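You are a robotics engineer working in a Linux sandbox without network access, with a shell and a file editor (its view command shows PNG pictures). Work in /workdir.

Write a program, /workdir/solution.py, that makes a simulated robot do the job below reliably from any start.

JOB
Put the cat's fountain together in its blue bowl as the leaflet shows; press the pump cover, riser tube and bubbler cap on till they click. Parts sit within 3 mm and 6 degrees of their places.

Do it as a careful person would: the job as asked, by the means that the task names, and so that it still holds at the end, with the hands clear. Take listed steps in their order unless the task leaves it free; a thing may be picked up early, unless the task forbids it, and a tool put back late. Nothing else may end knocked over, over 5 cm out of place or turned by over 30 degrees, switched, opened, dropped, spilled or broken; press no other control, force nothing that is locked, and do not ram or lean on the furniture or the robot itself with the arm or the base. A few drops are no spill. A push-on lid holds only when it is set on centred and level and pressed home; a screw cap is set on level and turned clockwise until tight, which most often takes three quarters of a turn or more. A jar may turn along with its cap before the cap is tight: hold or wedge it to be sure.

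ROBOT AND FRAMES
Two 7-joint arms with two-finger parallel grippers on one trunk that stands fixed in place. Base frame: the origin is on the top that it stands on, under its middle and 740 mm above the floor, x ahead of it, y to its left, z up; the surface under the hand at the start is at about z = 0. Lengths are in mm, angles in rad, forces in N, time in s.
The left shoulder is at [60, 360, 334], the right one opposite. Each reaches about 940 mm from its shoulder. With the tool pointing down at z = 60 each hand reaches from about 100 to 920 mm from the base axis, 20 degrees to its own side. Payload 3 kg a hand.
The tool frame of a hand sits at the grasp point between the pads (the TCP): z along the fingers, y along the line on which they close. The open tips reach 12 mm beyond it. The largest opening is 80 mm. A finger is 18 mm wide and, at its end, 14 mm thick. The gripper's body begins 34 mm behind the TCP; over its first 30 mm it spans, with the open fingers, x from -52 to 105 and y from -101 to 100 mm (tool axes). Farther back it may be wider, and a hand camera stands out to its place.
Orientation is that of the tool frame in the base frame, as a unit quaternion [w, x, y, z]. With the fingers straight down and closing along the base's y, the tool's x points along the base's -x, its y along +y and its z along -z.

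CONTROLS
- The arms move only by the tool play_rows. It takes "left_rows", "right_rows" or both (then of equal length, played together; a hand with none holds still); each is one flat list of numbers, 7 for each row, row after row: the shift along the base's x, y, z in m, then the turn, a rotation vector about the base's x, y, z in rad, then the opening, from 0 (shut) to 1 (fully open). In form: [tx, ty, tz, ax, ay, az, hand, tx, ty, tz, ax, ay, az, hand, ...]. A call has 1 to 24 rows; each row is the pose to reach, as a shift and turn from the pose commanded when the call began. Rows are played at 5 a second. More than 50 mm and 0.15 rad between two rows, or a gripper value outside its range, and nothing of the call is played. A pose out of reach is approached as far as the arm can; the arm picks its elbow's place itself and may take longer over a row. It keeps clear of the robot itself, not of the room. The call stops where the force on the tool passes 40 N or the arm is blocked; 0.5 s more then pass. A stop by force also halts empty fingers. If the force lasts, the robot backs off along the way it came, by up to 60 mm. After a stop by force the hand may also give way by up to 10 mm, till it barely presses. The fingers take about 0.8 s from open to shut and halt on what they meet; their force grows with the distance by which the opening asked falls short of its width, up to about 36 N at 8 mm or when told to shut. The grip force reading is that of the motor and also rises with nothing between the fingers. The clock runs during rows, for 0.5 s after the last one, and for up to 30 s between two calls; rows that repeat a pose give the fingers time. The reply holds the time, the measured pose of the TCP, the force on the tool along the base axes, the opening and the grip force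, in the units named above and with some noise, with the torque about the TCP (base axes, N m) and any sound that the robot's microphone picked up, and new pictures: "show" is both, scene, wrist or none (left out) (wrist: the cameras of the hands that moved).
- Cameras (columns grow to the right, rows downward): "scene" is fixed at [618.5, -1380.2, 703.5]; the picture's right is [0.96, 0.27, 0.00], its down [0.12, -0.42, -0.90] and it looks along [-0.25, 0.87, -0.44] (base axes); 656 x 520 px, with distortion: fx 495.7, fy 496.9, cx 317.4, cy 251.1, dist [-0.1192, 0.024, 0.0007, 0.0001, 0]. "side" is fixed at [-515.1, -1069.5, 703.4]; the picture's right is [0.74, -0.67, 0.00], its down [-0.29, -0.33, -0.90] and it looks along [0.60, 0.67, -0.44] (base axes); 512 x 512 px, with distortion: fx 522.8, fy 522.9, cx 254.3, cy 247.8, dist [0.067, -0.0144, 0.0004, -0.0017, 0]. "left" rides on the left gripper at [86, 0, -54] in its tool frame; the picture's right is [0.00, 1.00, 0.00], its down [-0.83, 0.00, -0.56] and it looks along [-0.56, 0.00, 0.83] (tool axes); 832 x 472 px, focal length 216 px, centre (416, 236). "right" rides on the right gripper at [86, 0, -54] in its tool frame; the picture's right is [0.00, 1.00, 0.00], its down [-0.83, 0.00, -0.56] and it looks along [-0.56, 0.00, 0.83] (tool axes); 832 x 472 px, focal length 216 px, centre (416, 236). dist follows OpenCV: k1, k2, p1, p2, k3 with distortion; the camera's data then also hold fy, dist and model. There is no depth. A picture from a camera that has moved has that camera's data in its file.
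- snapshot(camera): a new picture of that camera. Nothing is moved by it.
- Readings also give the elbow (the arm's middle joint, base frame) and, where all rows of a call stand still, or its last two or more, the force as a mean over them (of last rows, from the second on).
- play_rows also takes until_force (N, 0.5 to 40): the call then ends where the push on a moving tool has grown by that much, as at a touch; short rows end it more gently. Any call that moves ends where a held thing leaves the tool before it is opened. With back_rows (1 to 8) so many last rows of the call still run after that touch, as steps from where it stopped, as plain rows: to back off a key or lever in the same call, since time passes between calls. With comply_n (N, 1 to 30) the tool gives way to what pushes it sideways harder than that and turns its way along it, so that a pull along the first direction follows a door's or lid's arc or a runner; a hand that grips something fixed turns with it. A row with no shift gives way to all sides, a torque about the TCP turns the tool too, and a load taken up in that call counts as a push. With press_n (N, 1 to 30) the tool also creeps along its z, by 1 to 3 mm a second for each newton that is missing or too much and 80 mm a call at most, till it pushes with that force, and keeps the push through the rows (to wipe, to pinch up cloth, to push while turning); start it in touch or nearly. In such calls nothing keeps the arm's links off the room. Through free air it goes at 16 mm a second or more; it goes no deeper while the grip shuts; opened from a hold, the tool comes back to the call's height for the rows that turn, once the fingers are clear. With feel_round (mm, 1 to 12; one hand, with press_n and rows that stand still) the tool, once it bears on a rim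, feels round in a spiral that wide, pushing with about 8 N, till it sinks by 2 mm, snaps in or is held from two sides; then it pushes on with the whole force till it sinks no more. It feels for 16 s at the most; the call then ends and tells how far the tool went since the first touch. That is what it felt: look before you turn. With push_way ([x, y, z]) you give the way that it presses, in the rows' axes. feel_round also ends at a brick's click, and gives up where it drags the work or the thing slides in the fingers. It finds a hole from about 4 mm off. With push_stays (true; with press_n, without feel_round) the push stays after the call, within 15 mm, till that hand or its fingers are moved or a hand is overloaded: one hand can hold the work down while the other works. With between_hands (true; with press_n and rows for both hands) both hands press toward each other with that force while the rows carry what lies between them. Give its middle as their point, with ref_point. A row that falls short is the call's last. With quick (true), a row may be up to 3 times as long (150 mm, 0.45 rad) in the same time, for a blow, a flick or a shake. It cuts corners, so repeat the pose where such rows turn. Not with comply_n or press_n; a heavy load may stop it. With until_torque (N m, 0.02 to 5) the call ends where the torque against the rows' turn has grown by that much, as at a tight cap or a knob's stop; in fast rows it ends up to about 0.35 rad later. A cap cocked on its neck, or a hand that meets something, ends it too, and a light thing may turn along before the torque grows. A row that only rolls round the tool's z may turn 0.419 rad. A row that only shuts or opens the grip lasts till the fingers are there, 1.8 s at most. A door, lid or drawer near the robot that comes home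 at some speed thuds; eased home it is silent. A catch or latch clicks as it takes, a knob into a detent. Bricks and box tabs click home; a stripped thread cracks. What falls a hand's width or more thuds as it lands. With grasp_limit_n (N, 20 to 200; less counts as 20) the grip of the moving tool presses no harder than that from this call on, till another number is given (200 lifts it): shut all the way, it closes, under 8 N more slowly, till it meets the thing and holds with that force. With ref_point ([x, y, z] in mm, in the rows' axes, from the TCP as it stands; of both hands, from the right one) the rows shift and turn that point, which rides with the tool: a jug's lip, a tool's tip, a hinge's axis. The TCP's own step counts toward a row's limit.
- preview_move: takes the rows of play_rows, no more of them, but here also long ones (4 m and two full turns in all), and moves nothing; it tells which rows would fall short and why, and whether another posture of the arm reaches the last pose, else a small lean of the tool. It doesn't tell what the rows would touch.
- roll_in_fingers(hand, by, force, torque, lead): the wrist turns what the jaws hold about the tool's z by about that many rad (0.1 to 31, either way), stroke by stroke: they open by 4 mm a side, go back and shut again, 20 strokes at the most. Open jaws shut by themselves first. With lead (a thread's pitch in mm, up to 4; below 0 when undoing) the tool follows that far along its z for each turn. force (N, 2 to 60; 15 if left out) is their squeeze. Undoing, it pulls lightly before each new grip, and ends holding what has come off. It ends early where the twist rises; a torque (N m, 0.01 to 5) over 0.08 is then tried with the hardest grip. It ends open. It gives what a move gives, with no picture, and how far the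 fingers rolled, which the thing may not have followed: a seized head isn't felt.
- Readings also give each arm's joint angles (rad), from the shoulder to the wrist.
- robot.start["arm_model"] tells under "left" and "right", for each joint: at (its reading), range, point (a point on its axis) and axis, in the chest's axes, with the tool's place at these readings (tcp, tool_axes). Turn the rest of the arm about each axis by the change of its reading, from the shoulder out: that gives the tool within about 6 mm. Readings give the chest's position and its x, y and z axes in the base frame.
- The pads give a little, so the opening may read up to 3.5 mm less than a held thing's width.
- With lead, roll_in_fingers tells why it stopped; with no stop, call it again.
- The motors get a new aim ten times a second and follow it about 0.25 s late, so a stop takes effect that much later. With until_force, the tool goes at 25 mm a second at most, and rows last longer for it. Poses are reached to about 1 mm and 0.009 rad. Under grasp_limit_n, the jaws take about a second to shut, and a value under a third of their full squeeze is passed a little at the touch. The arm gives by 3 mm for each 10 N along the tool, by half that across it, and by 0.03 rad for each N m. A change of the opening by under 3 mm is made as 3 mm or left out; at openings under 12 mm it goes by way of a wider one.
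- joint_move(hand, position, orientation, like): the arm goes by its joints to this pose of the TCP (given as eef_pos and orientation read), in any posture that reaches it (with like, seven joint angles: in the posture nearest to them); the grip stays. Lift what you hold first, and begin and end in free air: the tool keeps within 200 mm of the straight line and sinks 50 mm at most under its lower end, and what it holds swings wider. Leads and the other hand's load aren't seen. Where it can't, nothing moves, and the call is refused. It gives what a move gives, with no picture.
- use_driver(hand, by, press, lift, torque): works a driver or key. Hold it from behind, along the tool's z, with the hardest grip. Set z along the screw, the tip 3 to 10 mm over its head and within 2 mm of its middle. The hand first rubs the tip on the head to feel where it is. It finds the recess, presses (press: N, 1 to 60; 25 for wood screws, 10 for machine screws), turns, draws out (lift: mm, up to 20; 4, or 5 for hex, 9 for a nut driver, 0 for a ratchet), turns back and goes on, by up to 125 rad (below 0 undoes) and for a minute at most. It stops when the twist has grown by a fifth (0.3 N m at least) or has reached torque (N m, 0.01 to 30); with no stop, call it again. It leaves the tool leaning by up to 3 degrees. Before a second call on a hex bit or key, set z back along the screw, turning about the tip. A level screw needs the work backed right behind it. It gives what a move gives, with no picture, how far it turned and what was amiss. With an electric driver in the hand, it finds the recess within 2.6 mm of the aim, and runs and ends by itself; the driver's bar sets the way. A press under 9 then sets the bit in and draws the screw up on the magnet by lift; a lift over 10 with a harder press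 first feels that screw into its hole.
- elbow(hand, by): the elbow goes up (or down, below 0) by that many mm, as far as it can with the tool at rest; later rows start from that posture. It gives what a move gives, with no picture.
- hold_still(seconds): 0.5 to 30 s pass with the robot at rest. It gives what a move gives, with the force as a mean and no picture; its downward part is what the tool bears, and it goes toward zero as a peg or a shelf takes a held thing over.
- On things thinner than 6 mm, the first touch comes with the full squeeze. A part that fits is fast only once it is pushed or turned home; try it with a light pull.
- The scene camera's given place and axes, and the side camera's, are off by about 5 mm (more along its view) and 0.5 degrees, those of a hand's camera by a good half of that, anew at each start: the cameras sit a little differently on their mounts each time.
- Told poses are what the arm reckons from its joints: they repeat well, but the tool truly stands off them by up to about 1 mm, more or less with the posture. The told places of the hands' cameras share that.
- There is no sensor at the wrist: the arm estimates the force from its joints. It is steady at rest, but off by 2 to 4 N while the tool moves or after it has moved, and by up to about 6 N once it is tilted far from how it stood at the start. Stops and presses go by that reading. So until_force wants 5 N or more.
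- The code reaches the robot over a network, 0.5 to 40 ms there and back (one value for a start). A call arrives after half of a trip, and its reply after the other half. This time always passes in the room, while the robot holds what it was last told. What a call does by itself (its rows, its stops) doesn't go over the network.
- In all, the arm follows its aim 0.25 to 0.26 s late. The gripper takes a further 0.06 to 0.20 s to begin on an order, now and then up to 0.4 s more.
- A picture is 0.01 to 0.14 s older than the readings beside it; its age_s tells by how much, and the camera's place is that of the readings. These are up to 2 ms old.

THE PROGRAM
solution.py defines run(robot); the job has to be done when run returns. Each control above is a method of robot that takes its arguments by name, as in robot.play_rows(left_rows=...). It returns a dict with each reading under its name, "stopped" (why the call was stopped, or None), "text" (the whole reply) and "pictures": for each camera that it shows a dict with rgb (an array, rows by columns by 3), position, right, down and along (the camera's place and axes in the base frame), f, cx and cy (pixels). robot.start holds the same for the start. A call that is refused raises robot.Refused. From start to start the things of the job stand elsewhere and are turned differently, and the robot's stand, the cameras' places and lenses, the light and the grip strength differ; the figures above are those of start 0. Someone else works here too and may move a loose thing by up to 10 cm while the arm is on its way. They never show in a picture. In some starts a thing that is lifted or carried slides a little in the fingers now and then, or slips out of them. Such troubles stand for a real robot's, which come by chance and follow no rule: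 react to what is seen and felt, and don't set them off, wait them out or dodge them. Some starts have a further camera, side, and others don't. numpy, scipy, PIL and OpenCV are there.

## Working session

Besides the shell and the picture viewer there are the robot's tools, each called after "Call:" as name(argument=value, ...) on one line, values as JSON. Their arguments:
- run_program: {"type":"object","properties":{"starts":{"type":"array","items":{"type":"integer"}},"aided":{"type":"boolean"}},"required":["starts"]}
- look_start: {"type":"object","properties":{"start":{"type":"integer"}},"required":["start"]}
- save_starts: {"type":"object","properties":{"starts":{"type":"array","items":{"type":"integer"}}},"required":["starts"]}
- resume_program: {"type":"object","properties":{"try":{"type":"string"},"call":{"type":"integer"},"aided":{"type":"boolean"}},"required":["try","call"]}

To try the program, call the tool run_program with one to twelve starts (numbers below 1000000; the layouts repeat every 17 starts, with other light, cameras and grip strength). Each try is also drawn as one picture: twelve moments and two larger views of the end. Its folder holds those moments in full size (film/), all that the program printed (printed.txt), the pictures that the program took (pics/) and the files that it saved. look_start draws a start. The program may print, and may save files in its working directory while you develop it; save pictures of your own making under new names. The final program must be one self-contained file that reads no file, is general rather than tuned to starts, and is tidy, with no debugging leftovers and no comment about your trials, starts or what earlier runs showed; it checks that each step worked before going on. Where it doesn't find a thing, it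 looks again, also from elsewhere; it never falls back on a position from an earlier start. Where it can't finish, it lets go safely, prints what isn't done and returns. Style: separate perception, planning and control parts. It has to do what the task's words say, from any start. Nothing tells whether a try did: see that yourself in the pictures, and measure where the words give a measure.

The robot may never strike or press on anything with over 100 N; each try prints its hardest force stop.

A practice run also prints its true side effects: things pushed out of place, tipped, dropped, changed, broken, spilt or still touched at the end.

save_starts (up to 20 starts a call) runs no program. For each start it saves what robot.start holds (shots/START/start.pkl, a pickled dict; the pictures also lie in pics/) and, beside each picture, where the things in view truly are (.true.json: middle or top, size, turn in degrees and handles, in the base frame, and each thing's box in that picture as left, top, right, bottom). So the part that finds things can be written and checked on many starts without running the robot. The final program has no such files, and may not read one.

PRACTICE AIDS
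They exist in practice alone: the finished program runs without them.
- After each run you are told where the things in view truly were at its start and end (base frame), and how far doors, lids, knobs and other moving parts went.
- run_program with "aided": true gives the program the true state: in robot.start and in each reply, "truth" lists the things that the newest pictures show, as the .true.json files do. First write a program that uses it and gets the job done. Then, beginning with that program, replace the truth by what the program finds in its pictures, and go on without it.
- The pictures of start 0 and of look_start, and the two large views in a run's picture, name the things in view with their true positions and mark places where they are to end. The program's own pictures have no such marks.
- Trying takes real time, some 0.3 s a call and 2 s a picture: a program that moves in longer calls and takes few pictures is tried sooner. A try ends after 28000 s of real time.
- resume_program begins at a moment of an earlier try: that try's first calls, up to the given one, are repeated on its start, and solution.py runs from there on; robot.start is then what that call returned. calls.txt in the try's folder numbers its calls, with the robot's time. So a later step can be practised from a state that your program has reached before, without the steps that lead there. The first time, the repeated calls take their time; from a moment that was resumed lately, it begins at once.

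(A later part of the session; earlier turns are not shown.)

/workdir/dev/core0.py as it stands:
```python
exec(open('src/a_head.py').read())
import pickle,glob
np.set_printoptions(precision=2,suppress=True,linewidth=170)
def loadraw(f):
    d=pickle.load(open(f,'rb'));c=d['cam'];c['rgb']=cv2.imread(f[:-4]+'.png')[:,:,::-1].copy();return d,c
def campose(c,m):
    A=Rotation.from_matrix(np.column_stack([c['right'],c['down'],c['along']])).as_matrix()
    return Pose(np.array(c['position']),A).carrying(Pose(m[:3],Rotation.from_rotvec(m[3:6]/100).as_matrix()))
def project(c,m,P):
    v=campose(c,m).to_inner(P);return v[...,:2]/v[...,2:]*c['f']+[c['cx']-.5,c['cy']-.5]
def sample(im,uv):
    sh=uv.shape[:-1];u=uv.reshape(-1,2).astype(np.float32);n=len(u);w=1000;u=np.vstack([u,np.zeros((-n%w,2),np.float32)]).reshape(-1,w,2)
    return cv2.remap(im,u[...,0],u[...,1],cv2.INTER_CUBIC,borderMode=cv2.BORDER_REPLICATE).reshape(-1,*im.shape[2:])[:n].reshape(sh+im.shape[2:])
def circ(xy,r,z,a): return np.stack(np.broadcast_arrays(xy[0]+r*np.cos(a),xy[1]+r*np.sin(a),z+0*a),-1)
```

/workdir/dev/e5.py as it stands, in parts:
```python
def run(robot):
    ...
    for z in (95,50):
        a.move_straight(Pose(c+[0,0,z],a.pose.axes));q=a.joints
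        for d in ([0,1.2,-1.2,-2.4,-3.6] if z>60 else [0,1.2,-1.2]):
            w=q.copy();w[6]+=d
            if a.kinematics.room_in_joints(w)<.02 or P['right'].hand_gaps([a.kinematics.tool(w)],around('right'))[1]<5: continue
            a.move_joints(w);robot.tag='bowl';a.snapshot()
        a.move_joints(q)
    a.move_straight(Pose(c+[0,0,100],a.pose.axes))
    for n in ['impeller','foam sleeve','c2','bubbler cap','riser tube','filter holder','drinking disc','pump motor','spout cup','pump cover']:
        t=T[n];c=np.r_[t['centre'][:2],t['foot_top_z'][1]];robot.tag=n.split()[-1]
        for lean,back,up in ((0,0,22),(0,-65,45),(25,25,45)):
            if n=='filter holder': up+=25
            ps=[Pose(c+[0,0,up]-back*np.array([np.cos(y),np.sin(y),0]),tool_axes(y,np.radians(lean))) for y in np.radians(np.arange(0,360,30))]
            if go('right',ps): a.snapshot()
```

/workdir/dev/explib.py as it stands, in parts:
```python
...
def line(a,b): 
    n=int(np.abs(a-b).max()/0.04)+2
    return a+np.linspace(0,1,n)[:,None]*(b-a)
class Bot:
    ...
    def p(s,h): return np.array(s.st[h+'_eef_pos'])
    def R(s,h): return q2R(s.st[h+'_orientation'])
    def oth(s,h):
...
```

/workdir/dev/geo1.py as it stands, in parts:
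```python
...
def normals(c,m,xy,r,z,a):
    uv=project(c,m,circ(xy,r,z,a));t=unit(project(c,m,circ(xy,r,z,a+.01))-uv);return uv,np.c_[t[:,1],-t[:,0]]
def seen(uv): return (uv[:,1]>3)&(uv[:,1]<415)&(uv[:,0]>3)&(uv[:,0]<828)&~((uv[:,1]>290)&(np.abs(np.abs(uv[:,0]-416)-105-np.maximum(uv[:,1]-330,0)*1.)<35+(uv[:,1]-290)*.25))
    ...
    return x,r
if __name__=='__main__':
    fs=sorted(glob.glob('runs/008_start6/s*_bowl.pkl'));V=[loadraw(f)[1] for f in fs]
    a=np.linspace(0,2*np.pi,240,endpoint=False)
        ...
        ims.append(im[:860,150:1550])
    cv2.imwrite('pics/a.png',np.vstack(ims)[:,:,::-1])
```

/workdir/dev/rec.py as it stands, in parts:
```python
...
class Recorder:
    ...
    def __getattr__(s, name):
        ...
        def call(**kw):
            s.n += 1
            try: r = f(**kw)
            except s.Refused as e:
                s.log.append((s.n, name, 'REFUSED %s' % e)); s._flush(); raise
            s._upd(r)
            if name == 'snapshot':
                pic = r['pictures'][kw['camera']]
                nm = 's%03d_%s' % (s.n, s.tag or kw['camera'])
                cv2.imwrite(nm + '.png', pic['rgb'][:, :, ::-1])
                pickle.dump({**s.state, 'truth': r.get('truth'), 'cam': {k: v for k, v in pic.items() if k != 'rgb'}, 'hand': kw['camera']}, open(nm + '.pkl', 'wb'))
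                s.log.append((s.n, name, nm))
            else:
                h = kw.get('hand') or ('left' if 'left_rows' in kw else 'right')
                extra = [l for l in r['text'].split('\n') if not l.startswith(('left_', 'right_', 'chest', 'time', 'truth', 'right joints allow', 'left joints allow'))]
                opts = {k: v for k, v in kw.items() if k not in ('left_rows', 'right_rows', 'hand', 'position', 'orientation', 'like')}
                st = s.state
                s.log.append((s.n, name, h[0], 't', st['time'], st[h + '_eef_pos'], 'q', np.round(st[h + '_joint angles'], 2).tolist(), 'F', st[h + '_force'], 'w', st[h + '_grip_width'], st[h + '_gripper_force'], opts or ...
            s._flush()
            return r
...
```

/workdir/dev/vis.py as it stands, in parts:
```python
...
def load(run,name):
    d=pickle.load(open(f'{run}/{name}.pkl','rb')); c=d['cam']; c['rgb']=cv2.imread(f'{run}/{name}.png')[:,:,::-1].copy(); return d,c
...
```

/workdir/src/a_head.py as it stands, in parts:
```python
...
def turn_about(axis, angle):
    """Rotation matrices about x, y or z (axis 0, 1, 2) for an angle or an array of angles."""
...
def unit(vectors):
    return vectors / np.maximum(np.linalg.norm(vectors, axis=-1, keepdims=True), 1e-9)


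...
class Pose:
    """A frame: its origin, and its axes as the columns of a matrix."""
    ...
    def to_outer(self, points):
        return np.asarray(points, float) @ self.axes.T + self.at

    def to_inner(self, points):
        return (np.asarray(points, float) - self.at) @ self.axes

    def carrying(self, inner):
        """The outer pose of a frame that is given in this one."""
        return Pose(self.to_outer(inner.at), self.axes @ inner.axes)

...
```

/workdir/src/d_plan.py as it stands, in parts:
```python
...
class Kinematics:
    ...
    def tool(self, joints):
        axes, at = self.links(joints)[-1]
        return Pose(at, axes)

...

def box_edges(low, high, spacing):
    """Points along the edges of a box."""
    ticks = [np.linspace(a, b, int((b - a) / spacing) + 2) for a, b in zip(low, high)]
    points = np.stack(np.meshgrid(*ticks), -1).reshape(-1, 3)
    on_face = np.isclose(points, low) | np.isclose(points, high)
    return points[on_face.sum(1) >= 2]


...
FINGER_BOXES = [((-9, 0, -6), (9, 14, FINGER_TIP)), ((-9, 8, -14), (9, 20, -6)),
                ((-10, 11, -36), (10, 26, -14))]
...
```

View /workdir/runs/008_start6/s009_bowl.png

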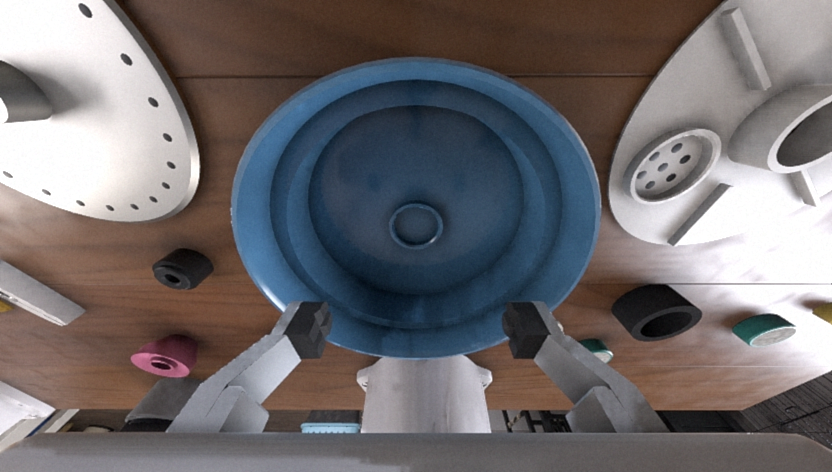

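View /workdir/runs/008_start6/s019_bowl.png

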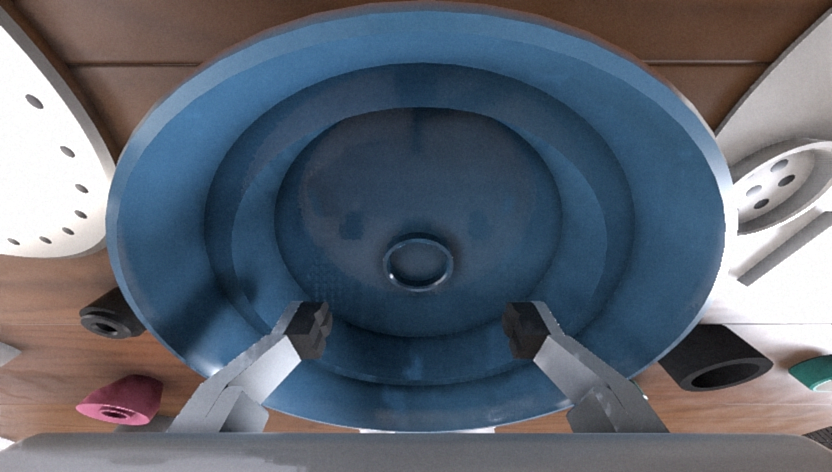

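```bash
cd /workdir; cat > dev/geo2.py <<'EOF'
exec(open('dev/geo1.py').read().split("if __name__")[0])
def rzmap(V,m,xy,rs,zs,na=90,vis=None):
    a=np.linspace(0,2*np.pi,na,endpoint=False);tot=np.zeros((len(zs),len(rs)));cnt=tot.copy()+1e-6
    R,Z=np.meshgrid(rs,zs)
    for c in V:
        im=cv2.GaussianBlur(np.sqrt(c['rgb'].astype(np.float32))*16,(0,0),.6)
        gx=cv2.Sobel(im,-1,1,0,ksize=3)/8;gy=cv2.Sobel(im,-1,0,1,ksize=3)/8
        for aa in a:
            uv=project(c,m,circ(xy,R,Z,aa+0*R));t=unit(project(c,m,circ(xy,R,Z,aa+.01+0*R))-uv)
            g=np.linalg.norm(sample(gx,uv)*t[...,1:]-sample(gy,uv)*t[...,:1],axis=-1)
            ok=seen(uv.reshape(-1,2)).reshape(R.shape)
            tot+=np.log1p(g/3)*ok;cnt+=ok
    return tot/cnt
def showmap(M,rs,zs,s=8,g=5):
    im=(np.clip((M-np.percentile(M,20))/(M.max()-np.percentile(M,20)),0,1)*255).astype(np.uint8)
    k=s*(rs[1]-rs[0]);im=cv2.applyColorMap(cv2.resize(im,None,fx=k,fy=k,interpolation=cv2.INTER_CUBIC),cv2.COLORMAP_INFERNO)[::-1,:,::-1].copy()
    for r in range(int(np.ceil(rs[0]/g))*g,int(rs[-1])+1,g):
        x=int((r-rs[0])*s+k/2);cv2.line(im,(x,im.shape[0]-8),(x,im.shape[0]),(0,255,0));cv2.putText(im,str(r),(x-8,im.shape[0]-10),0,.35,(0,255,0))
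    for z in range(int(np.ceil(zs[0]/g))*g,int(zs[-1])+1,g):
        y=im.shape[0]-1-int((z-zs[0])*s+k/2);cv2.line(im,(0,y),(8,y),(0,255,0));cv2.putText(im,str(z),(10,y+4),0,.35,(0,255,0))
    return im
def peaks(M,rs,zs,n=12,w=5):
    from scipy.ndimage import maximum_filter
    i,j=np.nonzero(M==maximum_filter(M,w));o=np.argsort(-M[i,j])[:n]
    return [(round(float(rs[j[k]]),2),round(float(zs[i[k]]),2),round(float(M[i[k],j[k]]),2)) for k in o]
if __name__=='__main__':
    V=[loadraw(f)[1] for f in sorted(glob.glob('runs/008_start6/s*_bowl.pkl'))]
    rs=np.arange(5,105,.5);zs=np.arange(-8,72,.5)
    M=rzmap(V,np.zeros(6),(311.3,-348.7),rs,zs);print(peaks(M,rs,zs))
    cv2.imwrite('pics/a.png',showmap(M,rs,zs)[:,:,::-1])
EOF
time python3 dev/geo2.py; python3 -c "
import numpy as np;print(np.load('dev/m6.npy'))"
```

```text
[(17.0, 11.0, 2.0), (18.5, 9.0, 1.96), (20.0, 12.5, 1.77), (94.0, 60.5, 1.66), (17.0, 3.0, 1.53), (89.0, 37.5, 1.36), (90.5, 62.5, 1.3), (5.0, 27.0, 1.27), (79.5, 7.0, 1.27), (5.0, 31.0, 1.18), (79.0, 11.5, 1.11), (12.5, 11.0, 1.09)]
[-4.29509259e-01 -1.86126244e+00  5.50764634e-01 -4.49588657e-02
 -1.53836273e-01 -1.21471364e-01  3.11487871e+02 -3.48401584e+02
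  9.20210751e+01  6.00005086e+01]
real	0m4.620s
user	0m4.588s
sys	0m0.112s
```

View /workdir/pics/a.png

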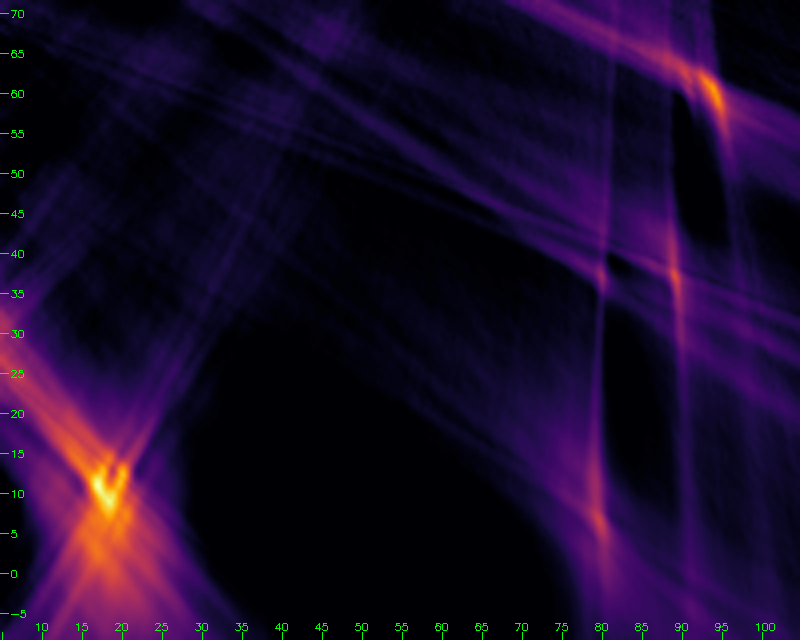

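```bash
cd /workdir; cat > dev/geo3.py <<'EOF'
exec(open('dev/geo2.py').read().split("if __name__")[0])
def strength2(c,uv,n,o):
    im=c.setdefault('sq',np.sqrt(c['rgb'].astype(np.float32))*16);t=np.c_[-n[:,1],n[:,0]]
    pr=sum(sample(im,uv[:,None]+n[:,None]*o[:,None]+t[:,None]*k) for k in(-1.5,-.75,0,.75,1.5))/5
    st=o[1]-o[0]
    return np.linalg.norm(gaussian_filter1d(pr,.5/st,axis=1,order=1,mode='nearest'),axis=-1)/st
if __name__=='__main__':
    V=[loadraw(f)[1] for f in sorted(glob.glob('runs/008_start6/s*_bowl.pkl'))]
    a=np.linspace(0,2*np.pi,180,endpoint=False)
    C=[(94,60.3),(89,37.5),(80,37.5),(79.5,7)]
    x0=x=np.r_[np.zeros(6),311.3,-348.7,np.ravel(C)];sig=np.r_[3,3,3,.5,.5,.5,5,5,5,.01,[5]*6]*2;x0[9]=60
    for it,rng in enumerate((4,3,3,2.5,2,2,1.5,1.5)):
        obs=[]
        for c in V:
          for i in range(len(C)):
            uv,n=normals(c,x,x[6:8],x[8+2*i],x[9+2*i],a);o=np.arange(-rng-1,rng+1.01,.1);g=strength2(c,uv,n,o)[:,10:-10];o=o[10:-10]
            k=g.argmax(1);ok=(g.max(1)>3)&seen(uv)&(k>0)&(k<len(o)-1)
            obs.append((c,i,a[ok],(uv+n*o[k][:,None])[ok],n[ok]))
        res=lambda x:np.concatenate([((project(c,x,circ(x[6:8],x[8+2*i],x[9+2*i],aa))-p)*n).sum(1) for c,i,aa,p,n in obs])
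        x,r=gn(res,x,x0,sig,rng/5,5);print(x,np.median(np.abs(r)),len(r))
    np.save('dev/m6.npy',x)
    rs=np.arange(10,25,.125);zs=np.arange(0,15,.125)
    M=rzmap(V,x,x[6:8],rs,zs);print(peaks(M,rs,zs,w=9));A=showmap(M,rs,zs,32,1)
    rs=np.arange(82,97,.125);zs=np.arange(52,67,.125)
    M=rzmap(V,x,x[6:8],rs,zs);print(peaks(M,rs,zs,w=9));B=showmap(M,rs,zs,32,1)
    rs=np.arange(77,92,.125);zs=np.arange(30,45,.125)
    M=rzmap(V,x,x[6:8],rs,zs);print(peaks(M,rs,zs,w=9));D=showmap(M,rs,zs,32,1)
    cv2.imwrite('pics/a.png',np.hstack([A,B,D])[:,:,::-1])
EOF
time python3 dev/geo3.py
```

```text
Traceback (most recent call last):
  File "/workdir/dev/geo3.py", line 1, in <module>
    exec(open('dev/geo2.py').read().split("if __name__")[0])
    ~~~~^^^^^^^^^^^^^^^^^^^^^^^^^^^^^^^^^^^^^^^^^^^^^^^^^^^^
  File "<string>", line 1
    exec(open('dev/geo1.py').read().split("
                                          ^
SyntaxError: unterminated string literal (detected at line 1)

real	0m0.029s
user	0m0.025s
sys	0m0.004s
```

View /workdir/pics/a.png

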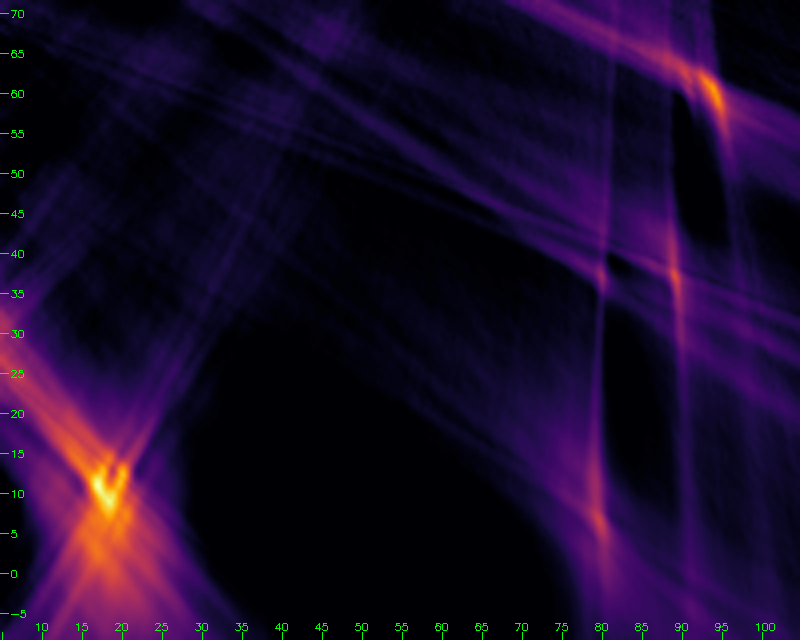

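```bash
cd /workdir; python3 - <<'EOF'
def body(f):
    s=open(f).read().split("\n",1)[1]
    return s.split("\nif __name__")[0]+"\n"
open('dev/geo.py','w').write("exec(open('dev/core0.py').read())\n"+body('dev/geo1.py')+body('dev/geo2.py')+body('dev/geo3.py'))
s=open('dev/geo3.py').read()
open('dev/geo3.py','w').write("exec(open('dev/geo.py').read())\nif __name__"+s.split("\nif __name__")[1])
EOF
time python3 dev/geo3.py
```

```text
[  -2.73    1.19    1.94    0.24    1.43   -2.31  311.37 -348.33   92.38   60.     87.35   37.72   78.3    37.83   78.18    7.76] 0.3484207897257334 3950
[  -2.91    1.15    2.18    0.22    1.53   -2.54  311.36 -348.32   92.18   60.     87.17   37.65   78.15   37.74   78.08    7.66] 0.31106757402822854 3962
[  -2.89    1.13    2.21    0.22    1.51   -2.52  311.36 -348.32   92.17   60.     87.17   37.62   78.15   37.71   78.08    7.63] 0.3004012462180548 3951
[  -2.73    1.13    2.21    0.21    1.41   -2.36  311.37 -348.32   92.16   60.     87.15   37.64   78.14   37.72   78.08    7.62] 0.29760968482536454 3901
[  -2.49    1.13    2.21    0.2     1.25   -2.11  311.37 -348.33   92.14   60.     87.13   37.67   78.13   37.75   78.07    7.63] 0.28855839309646014 3812
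[  -2.45    1.13    2.19    0.19    1.23   -2.06  311.37 -348.33   92.15   60.     87.13   37.69   78.12   37.76   78.06    7.67] 0.29590211865030536 3807
[  -2.07    1.14    2.19    0.17    0.97   -1.65  311.38 -348.34   92.12   60.     87.09   37.75   78.1    37.81   78.02    7.74] 0.27622572237232973 3685
[  -2.08    1.15    2.17    0.16    0.98   -1.65  311.38 -348.34   92.13   60.     87.08   37.79   78.09   37.86   78.01    7.8 ] 0.28920001992550626 3666
[(16.5, 12.38, 2.15), (18.0, 10.25, 2.1), (19.62, 13.5, 1.99), (19.0, 12.0, 1.84), (19.75, 8.25, 1.66), (16.62, 7.62, 1.6), (15.88, 5.0, 1.56), (17.0, 3.25, 1.5), (18.12, 5.38, 1.44), (18.62, 1.12, 1.37), (11.88, 12.38, 1.09), (11.5, 9.88, 1.08)]
[(92.12, 60.12, 1.95), (90.62, 62.0, 1.89), (88.62, 61.75, 1.59), (86.12, 64.38, 1.18), (90.12, 66.88, 0.79), (90.25, 65.88, 0.79), (86.38, 52.25, 0.67), (84.75, 53.12, 0.64), (83.25, 53.5, 0.63), (86.0, 57.62, 0.61), (83.38, 59.75, 0.6), (84.38, 58.62, 0.6)]
[(87.12, 37.75, 1.7), (78.12, 37.75, 1.3), (87.5, 34.75, 1.13), (78.25, 43.5, 0.9), (84.62, 38.88, 0.87), (78.12, 41.12, 0.86), (77.0, 44.5, 0.84), (83.5, 40.62, 0.82), (85.12, 34.75, 0.77), (90.75, 33.5, 0.75), (77.75, 31.62, 0.7), (77.62, 30.0, 0.69)]
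real	0m9.437s
user	0m9.215s
sys	0m0.396s
```

View /workdir/pics/a.png

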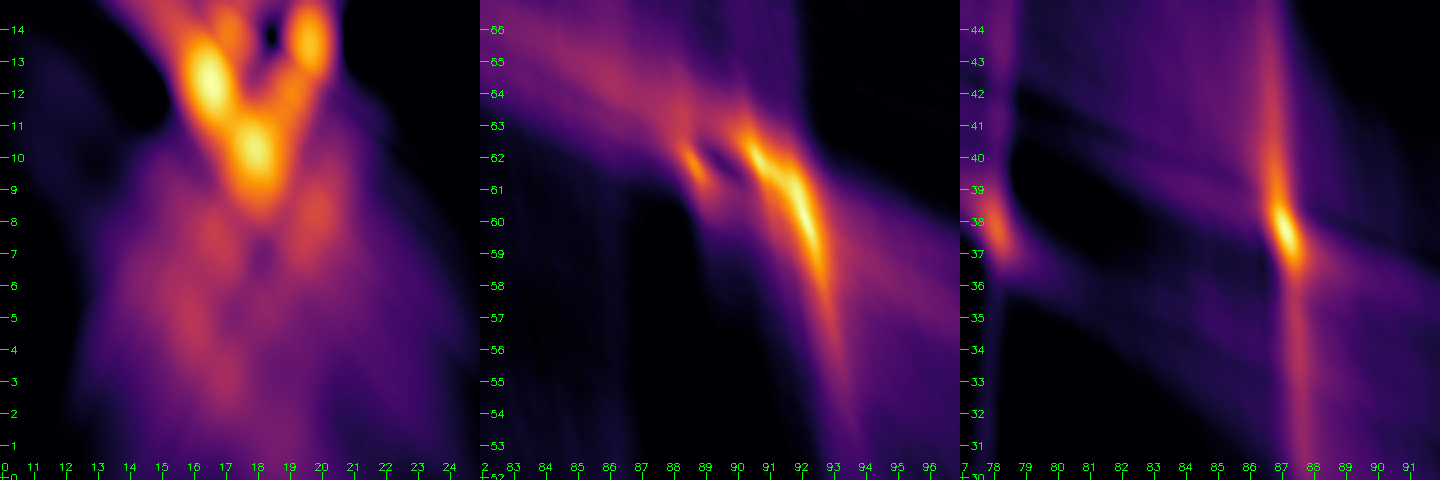

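```bash
cd /workdir
cat > src/b_shape.py <<'EOF'


# ======================================================================================
# The parts
# ======================================================================================

class Shape:
    """A solid of revolution, given by the (radius, height) corners of its section."""
    CELL = 0.25

    def __init__(self, *corners):
        self.corners = np.array(corners, float)
        self.radius, self.height = self.corners.max(axis=0)
        cells = np.round(self.corners / self.CELL).astype(np.int32) + (0, 1)
        section = cv2.fillPoly(np.zeros(cells.max(axis=0)[::-1] + 2, np.uint8), [cells], 1)
        self.section = cv2.erode(section, np.ones((3, 3))) > 0

    def contains(self, points):
        rows, columns = self.section.shape
        out = np.hypot(points[..., 0], points[..., 1]) / self.CELL + 0.5
        up = points[..., 2] / self.CELL + 1.5
        return self.section[np.clip(up, 0, rows - 1).astype(int), np.minimum(out, columns - 1).astype(int)]

    def edges(self, eye, spacing):
        """Points on the creases and on the contour as seen from the eye, and their tangents."""
        points, tangents = [], []
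        for (r, z), (next_r, next_z) in zip(self.corners, np.roll(self.corners, -1, axis=0)):
            if r == 0:
                continue
            angles = np.linspace(0, 2 * np.pi, int(np.clip(6.3 * r / spacing, 8, 120)), endpoint=False)
            points.append(turn_about(2, angles) @ (r, 0, z))
            tangents.append(turn_about(2, angles)[:, :, 1])
            count = int(abs(next_z - z) / spacing)
            if count == 0:
                continue
            side = np.array([next_r - r, 0, next_z - z])
            cosine = (r + (eye[2] - z) * side[0] / side[2]) / max(np.hypot(*eye[:2]), 1e-6)
            if abs(cosine) < 1:
                line = (r, 0, z) + side * (np.arange(count)[:, None] + 0.5) / count
                for turn in turn_about(2, np.arctan2(eye[1], eye[0]) + np.arccos(cosine) * np.array([1, -1])):
                    points.append(line @ turn.T)
                    tangents.append(np.tile(turn @ unit(side), (count, 1)))
        return np.vstack(points), np.vstack(tangents)
EOF
cat > dev/zoom.py <<'EOF'
exec(open('dev/geo.py').read());exec(open('src/b_shape.py').read())
def recam2(c,m,target,span,n=440):
    cp=campose(c,m);a=np.asarray(target,float)-cp.at;D=np.linalg.norm(a);a/=D
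    r=unit(np.cross(a,[0,0,1.]));d=np.cross(a,r);f=n*D/span
    u,v=np.meshgrid(np.arange(n)-n/2+.5,np.arange(n)-n/2+.5)
    mp=project(c,m,cp.at+a*f+u[...,None]*r+v[...,None]*d).astype(np.float32)
    return dict(position=cp.at,right=r,down=d,along=a,f=f,cx=n/2,cy=n/2,rgb=cv2.remap(c['rgb'],mp[...,0],mp[...,1],cv2.INTER_CUBIC))
def visible(sh,P,eye):
    d=unit(eye-P);return ~sh.contains(P[:,None]+d[:,None]*np.arange(.3,2.2*sh.radius+sh.height,.5)[:,None]).any(1)
def overlay(c,m,sh,at,span,n=440,draw=True,gam=None,cen=None):
    z=recam2(c,m,at+[0,0,sh.height/2] if cen is None else at+cen,span,n);im=z['rgb']
    if gam: im=(255*(im/255.)**gam).astype(np.uint8)
    if draw:
        eye=z['position']-at;P,T=sh.edges(eye,span/45);P=P[visible(sh,P,eye)]
        for u in project(z,np.zeros(6),P+at): cv2.circle(im,tuple(np.int32(np.round(u))),1,(255,0,0) if im[n//2,n//2,0]<im[n//2,n//2,1]*1.3 else (0,255,0),-1)
    return im
def put(ims,k):
    ims=list(ims)
    while len(ims)%k: ims.append(np.zeros_like(ims[0]))
    cv2.imwrite('pics/a.png',np.vstack([np.hstack(ims[i:i+k]) for i in range(0,len(ims),k)])[:,:,::-1])
EOF
cat > dev/g4.py <<'EOF'
exec(open('dev/zoom.py').read())
m=np.load('dev/m6.npy')[:6]+[0,.56*1.75,.83*1.75,0,0,0]
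print(m)
ims=[]
for n,xy,h,span,g in (('motor',(268,-153),22,50,.5),('cover',(83,-212),29,50,.7),('impeller',(167,-494),31,55,1.6)):
    for f in (sorted(glob.glob(f'runs/008_start6/s*_{n}.pkl'))*2)[:3]:
        d,c=loadraw(f);ims.append(overlay(c,m,Shape((0,0),(9,0),(9,h),(0,h)),np.r_[xy,0],span,draw=False,gam=g))
put(ims,3)
EOF
python3 dev/g4.py
```

```text
[-2.08  2.13  3.62  0.16  0.98 -1.65]
```

View /workdir/pics/a.png

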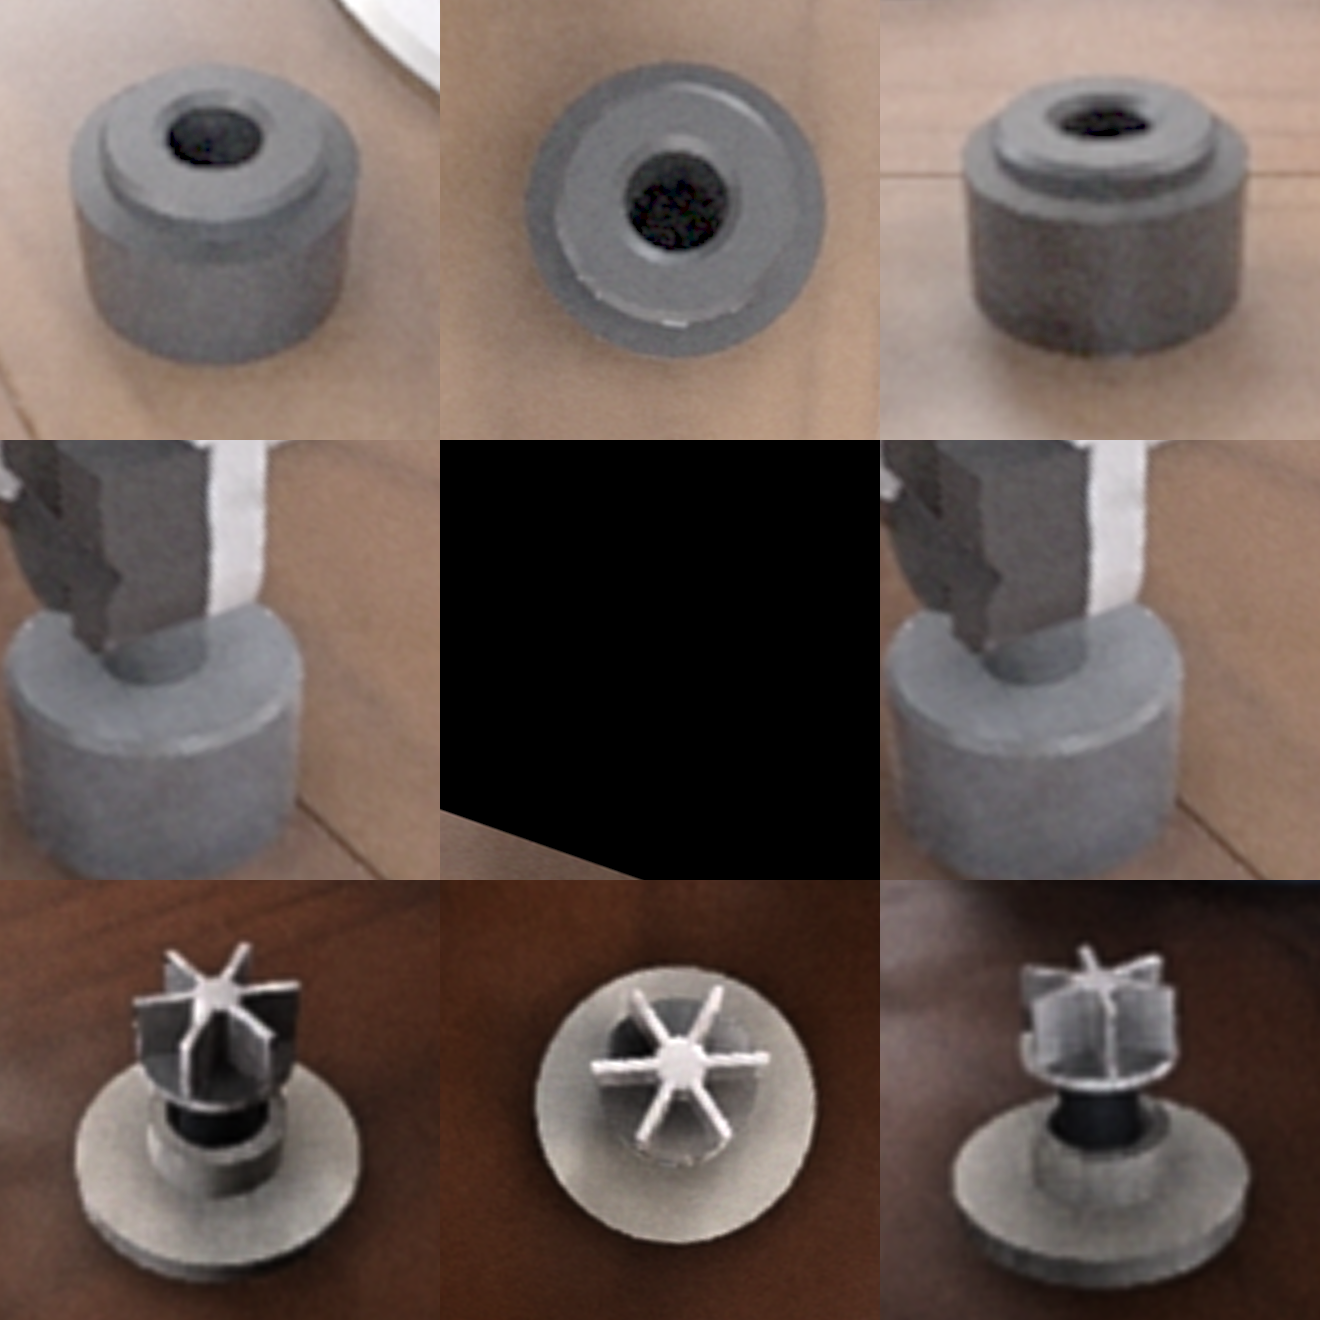

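```bash
cd /workdir; cat > src/c1_view.py <<'EOF'


# ======================================================================================
# Perception
# ======================================================================================

def sample(image, pixels):
    """Values of an image at an array of (column, row) places."""
    flat = pixels.reshape(-1, 2).astype(np.float32)
    padded = np.vstack([flat, np.zeros((-len(flat) % 1000, 2), np.float32)]).reshape(-1, 1000, 2)
    values = cv2.remap(image, padded, None, cv2.INTER_CUBIC, borderMode=cv2.BORDER_REPLICATE)
    return values.reshape(-1, image.shape[2])[:len(flat)].reshape(pixels.shape[:-1] + (-1,))


class View:
    """One picture of a hand camera, with the state of the hand that took it."""
    LAST_FREE_ROW = 412

    def __init__(self, picture, tool, opening, mount):
        axes = np.column_stack([picture["right"], picture["down"], picture["along"]])
        self.told = Pose(np.array(picture["position"], float), Rotation.from_matrix(axes).as_matrix())
        self.camera = self.told.carrying(mount)
        self.tool, self.opening = tool, opening
        self.focal, self.centre = picture["f"], np.array([picture["cx"], picture["cy"]]) - 0.5
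        self.rgb = picture["rgb"].astype(np.float32)
        smooth = cv2.GaussianBlur(self.rgb, (0, 0), 0.7)
        across, down = cv2.Sobel(smooth, -1, 1, 0) / 8, cv2.Sobel(smooth, -1, 0, 1) / 8
        energy = (across ** 2 + down ** 2).sum(-1)
        doubled_angle = ((across + 1j * down) ** 2).sum(-1)
        self.edge_field = (doubled_angle / (energy + 0.6 * cv2.blur(energy, (5, 5)) + 6)).astype(np.complex64)

    def pixels(self, points_in_camera):
        return points_in_camera[..., :2] / np.maximum(points_in_camera[..., 2:], 1) * self.focal + self.centre

    def project(self, points):
        return self.pixels(self.camera.to_inner(points))

    def in_frame(self, pixels):
        return ((pixels > 3) & (pixels < (self.rgb.shape[1] - 4, self.LAST_FREE_ROW))).all(-1)

    def in_sight(self, points, things):
        """Which points are in the picture, hidden neither by the fingers nor by the things."""
        seen = self.in_frame(self.project(points))
        rays = unit(points[seen] - self.camera.at)[:, None]
        ranges = np.linalg.norm(points[seen] - self.camera.at, axis=1)[:, None]
        inside = self.tool.to_inner(self.camera.at + rays * np.minimum(np.arange(50, 140, 3), ranges)[..., None])
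        inside[..., 1] = np.abs(inside[..., 1]) - self.opening / 2
        hidden = np.any([((inside > np.subtract(low, 1.5)) & (inside < np.add(high, 1.5))).all(-1).any(1)
                         for low, high in FINGER_BOXES], axis=0)
        for shape, pose in things:
            size = np.hypot(shape.radius, shape.height / 2)
            middle = np.linalg.norm(pose.to_outer((0, 0, shape.height / 2)) - self.camera.at)
            steps = np.minimum(np.arange(max(middle - size, 0), middle + size, 1.0), ranges - 0.3)
            hidden |= shape.contains(pose.to_inner(self.camera.at + rays * steps[..., None])).any(1)
        seen[seen] = ~hidden
        return seen

    def edges_of(self, shape, pose, others=(), spacing=3.0):
        """The visible edge points of a shape, some pixels apart, and their tangents; in its frame."""
        eye = pose.to_inner(self.camera.at)
        points, tangents = shape.edges(eye, spacing * np.linalg.norm(eye) / self.focal)
        seen = self.in_sight(pose.to_outer(points), [(shape, pose), *others])
        return points[seen], tangents[seen]

    def normals(self, points, tangents):
        """The pixels of edge points, and the direction across the edge there."""
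        pixels = self.project(points)
        along = unit(self.project(points + 0.1 * tangents) - pixels)
        return pixels, along[:, ::-1] * (1, -1)

    def edge_match(self, pixels, normals):
        """How well the picture has edges at these pixels, across these normals: from -1 to 1."""
        columns = np.clip(pixels[..., 0] + 0.5, 0, self.rgb.shape[1] - 1).astype(int)
        rows = np.clip(pixels[..., 1] + 0.5, 0, self.rgb.shape[0] - 1).astype(int)
        return (self.edge_field[rows, columns] * (normals @ (1, -1j)) ** 2).real

    def nearest_edges(self, pixels, normals, reach):
        """How far along each normal the likeliest edge lies, and how distinct it is (0 to 1)."""
        offsets = np.arange(-reach - 1, reach + 1.01, 0.25)
        line = pixels[:, None] + normals[:, None] * offsets[:, None]
        colours = sum(sample(self.rgb, line + k * normals[:, None, ::-1] * (1, -1)) for k in (-1, 0, 1)) / 3
        contrast = np.linalg.norm(colours[:, 4:] - colours[:, :-4], axis=-1)
        before, peak, after = contrast[:, :-2], contrast[:, 1:-1], contrast[:, 2:]
        offsets = offsets[3:-3]
        merit = peak * ((peak > before) & (peak >= after)) * np.exp(-(offsets / reach) ** 2)
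        best = np.arange(len(pixels)), merit.argmax(1)
        nudge = (after - before)[best] / np.maximum(2 * (2 * peak - before - after)[best], 1e-6)
        distinct = peak[best] ** 2 / (peak[best] ** 2 + 50) * (merit[best] > 0)
        return offsets[best[1]] + 0.25 * np.clip(nudge, -1, 1), distinct
EOF
cat > dev/fitall.py <<'EOF'
exec(open('dev/zoom.py').read())
s=open('src/d_plan.py').read();exec(s[s.index('def box_edges'):s.index('# Balls')])
exec(open('src/c1_view.py').read())
def mountp(m): return Pose(m[:3].copy(),Rotation.from_rotvec(m[3:6]/100).as_matrix())
def view(f,m):
    d,c=loadraw(f);h=d.get('hand','right')
    v=View(c,Pose(np.array(d[h+'_eef_pos']),Rotation.from_quat(np.roll(d[h+'_orientation'],-1)).as_matrix()),d[h+'_grip_width'],mountp(m));v.c=c;v.d=d;return v
def edges_param(fun,p,v,at,others=()):
    """edge points and their derivative wrt the outline parameters"""
    sh=Shape(*fun(p));eye=v.camera.at-at;sp=2*np.linalg.norm(eye)/v.focal
    P,T=sh.edges(eye,sp);ok=v.in_sight(P+at,[(sh,Pose(at)),*others]);P,T=P[ok],T[ok]
    rz=np.c_[np.hypot(P[:,0],P[:,1]),P[:,2]];A=sh.corners;B=np.roll(A,-1,0)
    t=np.clip(((rz[:,None]-A)*(B-A)).sum(-1)/((B-A)**2).sum(-1),0,1);k=np.linalg.norm(A+t[...,None]*(B-A)-rz[:,None],axis=-1).argmin(1);t=t[np.arange(len(k)),k][:,None]
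    u=unit(P[:,:2])
    def pts(p):
        A=np.array(fun(p),float);q=A[k]*(1-t)+np.roll(A,-1,0)[k]*t;return np.c_[u*q[:,:1],q[:,1]]
    return pts,T
def fitparts(parts,m,fitm=False,reaches=(3,2.5,2,1.5,1.5),psig=1.):
    """parts: list of (views,xy,fun,p0)"""
    x=np.concatenate([m]+[np.r_[xy,p] for V,xy,fun,p in parts]).astype(float);x0=x.copy()
    sig=np.concatenate([np.array([3,3,3,.6,.6,.6]) if fitm else np.full(6,1e-4)]+[np.r_[3,3,[psig]*len(p)] for V,xy,fun,p in parts])
    idx=[];o=6
    for V,xy,fun,p in parts: idx.append(np.arange(o,o+2+len(p)));o+=2+len(p)
    for reach in reaches:
        H=np.diag(1/sig**2);g=(x-x0)/sig**2;obs=[]
        for (V,xy,fun,p),ix in zip(parts,idx):
            for v in V:
                v.camera=v.told.carrying(mountp(x));at=np.r_[x[ix[:2]],0];pts,T=edges_param(fun,x[ix[2:]],v,at)
                if len(T)<5: continue
                uv,n=v.normals(pts(x[ix[2:]])+at,T);off,w=v.nearest_edges(uv,n,reach)
                cols=np.r_[np.arange(6),ix]
                f=lambda y:(v.pixels(v.told.carrying(mountp(y)).to_inner(pts(y[8:])+np.r_[y[6:8],0]))*n).sum(1)
                y=x[cols];f0=f(y);J=np.stack([(f(y+1e-3*e)-f0)/1e-3 for e in np.eye(len(y))],1);obs.append((cols,J,off,w))
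        dx=np.zeros(len(x))
        for it in range(6):
            H=np.diag(1/sig**2);g=(x+dx-x0)/sig**2
            for cols,J,off,w in obs:
                r=J@dx[cols]-off;ww=w/(1+(r/(reach/4))**2)*40/w.sum()/.25
                H[np.ix_(cols,cols)]+=J.T@(J*ww[:,None]);g[cols]+=J.T@(ww*r)
            dx-=np.linalg.solve(H,g)
        x+=dx
    return x[:6],[x[ix] for ix in idx],[np.average(np.abs(J@dx[cols]-off)<.5,weights=w) for cols,J,off,w in obs]
def chamf(*a): return a
FUN=dict(
 bowl=(lambda p:[(0,0),(86,0),(92,10),(92,p[0]),(p[1],60),(p[2],60),(p[3],p[4]),(p[3],p[5]),(p[6],p[5]),(p[6],p[7]),(p[8],p[7]),(p[8],p[9]),(p[10],p[9]),(p[11],p[12]),(p[11],p[7]),(0,p[7])],[58.5,90.5,88.5,87,58.5,36,78,6,19.6,12,17.6,16.6,11]),
 motor=(lambda p:[(0,0),(16,0),(16,p[0]),(p[1],p[0]),(p[1],p[2]),(p[3],22),(p[4],22),(p[5],p[6]),(p[5],6),(0,6)],[18,12.6,21,11.6,6.6,5.4,20.8]),
 impeller=(lambda p:[(0,0),(19,0),(19,p[0]),(p[1],p[0]),(p[1],11),(p[2],11),(p[2],4),(p[3],4),(p[3],p[4]),(p[5],p[4]),(p[5],p[6]),(p[7],p[6]),(p[7],31),(0,31)],[4,8.5,6,5,18.5,9,20,2.2]),
 sleeve=(lambda p:[(p[0],0),(27.5,0),(27.5,26),(p[0],26)],[20]),
 c2=(lambda p:[(0,0),(20,0),(20,p[0]),(p[1],p[0]),(p[1],16),(0,16)],[15,17]),
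 cap=(lambda p:[(7,0),(12,0),(12,p[0]),(p[1],16),(0,16),(0,10),(7,10)],[12,8]),
 tube=(lambda p:[(6,0),(9,0),(9,p[0]),(p[1],p[0]),(p[1],69),(p[1]-1,70),(p[2],70),(p[2],10)],[62,6.5,4]),
 holder=(lambda p:[(p[0],0),(86.5,0),(86.5,p[1]),(p[2],p[1]),(p[2],22),(p[0],22)],[18,3,22]),
 disc=(lambda p:[(p[0],0),(84,0),(84,p[1]),(p[2],p[1]),(p[2],22),(p[0],22)],[10,3,13]),
 cup=(lambda p:[(p[0],0),(p[1],0),(27,p[2]),(27,p[3]),(p[4],p[5]),(p[4],28),(p[0],28)],[9.5,13,18,26,12,22]),
)
XY=dict(bowl=(311.4,-348.3),motor=(268,-153),impeller=(167,-494),sleeve=(213,-579),c2=(177,-726),cap=(205,-779),tube=(402,-712),holder=(375,-560),disc=(394,-135),cup=(141,-66))
def views(n,m,run='008_start6'): return [view(f,m) for f in sorted(glob.glob(f'runs/{run}/s*_{n}.pkl'))]
EOF
cat > dev/g5.py <<'EOF'
exec(open('dev/fitall.py').read())
m=np.load('dev/m6.npy')[:6]+[0,.56*1.75,.83*1.75,0,0,0]
ax=np.array([0,-.56,.83]);m0=m.copy()
N=['bowl','motor','sleeve','holder','disc','c2','cap','impeller']
# start with the roll about the tool axis taken out
k=m[3:]@ax;m[3:]-=k*ax;m[0]+=k*.86*(-1)
print(m)
V={n:views(n,m) for n in FUN}
m,X,q=fitparts([(V[n],XY[n],*FUN[n]) for n in N],m,True,(5,4,3,2.5,2,1.5,1.5));print(m,np.array(q))
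for n,x in zip(N,X): print(n,x)
np.save('dev/m6b.npy',m)
EOF
time python3 dev/g5.py
```

```text
[-0.43  2.13  3.62  0.16 -0.09 -0.06]
[-0.22  0.48  3.84  0.18 -0.21  0.14] [0.59 0.6  0.55 0.43 0.5  0.54 0.49 0.67 0.67 0.66 0.67 0.71 0.3  0.77 0.96 0.68 0.69 0.78 0.45 0.43 0.69 0.37 0.51 0.68 0.61 0.72 0.67 0.7 ]
bowl [ 311.35 -348.39   57.56   91.08   88.34   86.68   59.45   36.41   77.64    6.77   17.94    9.39   17.79   17.71    9.48]
motor [ 267.81 -152.24   17.87   12.56   20.86   11.48    5.63    5.38   20.5 ]
sleeve [ 213.15 -579.36   20.02]
holder [ 375.54 -560.41   17.38    3.54   21.15]
disc [ 393.69 -134.8     9.32    3.79   13.97]
c2 [ 176.04 -726.68   15.15   17.38]
cap [ 204.02 -780.12   12.53    8.07]
impeller [ 166.51 -494.38    3.84    8.87    6.44    5.02   20.52    9.33   20.65    2.74]
real	0m4.835s
user	0m4.521s
sys	0m0.438s
```

```bash
cd /workdir; cat > dev/g6.py <<'EOF'
exec(open('dev/fitall.py').read())
import sys
m=np.load('dev/m6b.npy');ims=[]
for n,span,g in eval(sys.argv[1]):
    V=views(n,m);_,X,q=fitparts([(V,XY[n],*FUN[n])],m,False,(3,2.5,2,1.5,1.5),eval(sys.argv[2]));print(n,X[0],np.array(q))
    sh=Shape(*FUN[n][0](X[0][2:]));at=np.r_[X[0][:2],0]
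    vs=V[3:6] if n=='bowl' else V
    cen=[0,0,8] if n=='bowl' else None
    ims+=[overlay(v.c,m,sh,at,span,380,d,g,cen) for v,d in ((vs[0],1),(vs[2],1),(vs[2],0),(vs[1],0))]
put(ims,4)
EOF
python3 dev/g6.py "[('bowl',55,.7),('c2',55,1),('cap',36,1),('cup',66,1)]" 1
```

```text
bowl [ 311.33 -348.39   57.71   90.38   88.34   86.69   59.26   36.37   77.71    6.42   19.49   12.35   17.26   16.41   11.04] [0.7  0.72 0.76 0.55 0.67 0.73 0.65]
c2 [ 176.09 -726.58   15.18   17.29] [0.4  0.71 0.32]
cap [ 204.02 -780.11   12.54    8.07] [0.52 0.69 0.61]
cup [139.81 -64.96   9.41  14.57  17.29  27.8   12.06  22.59] [0.66 0.86 0.75]
```

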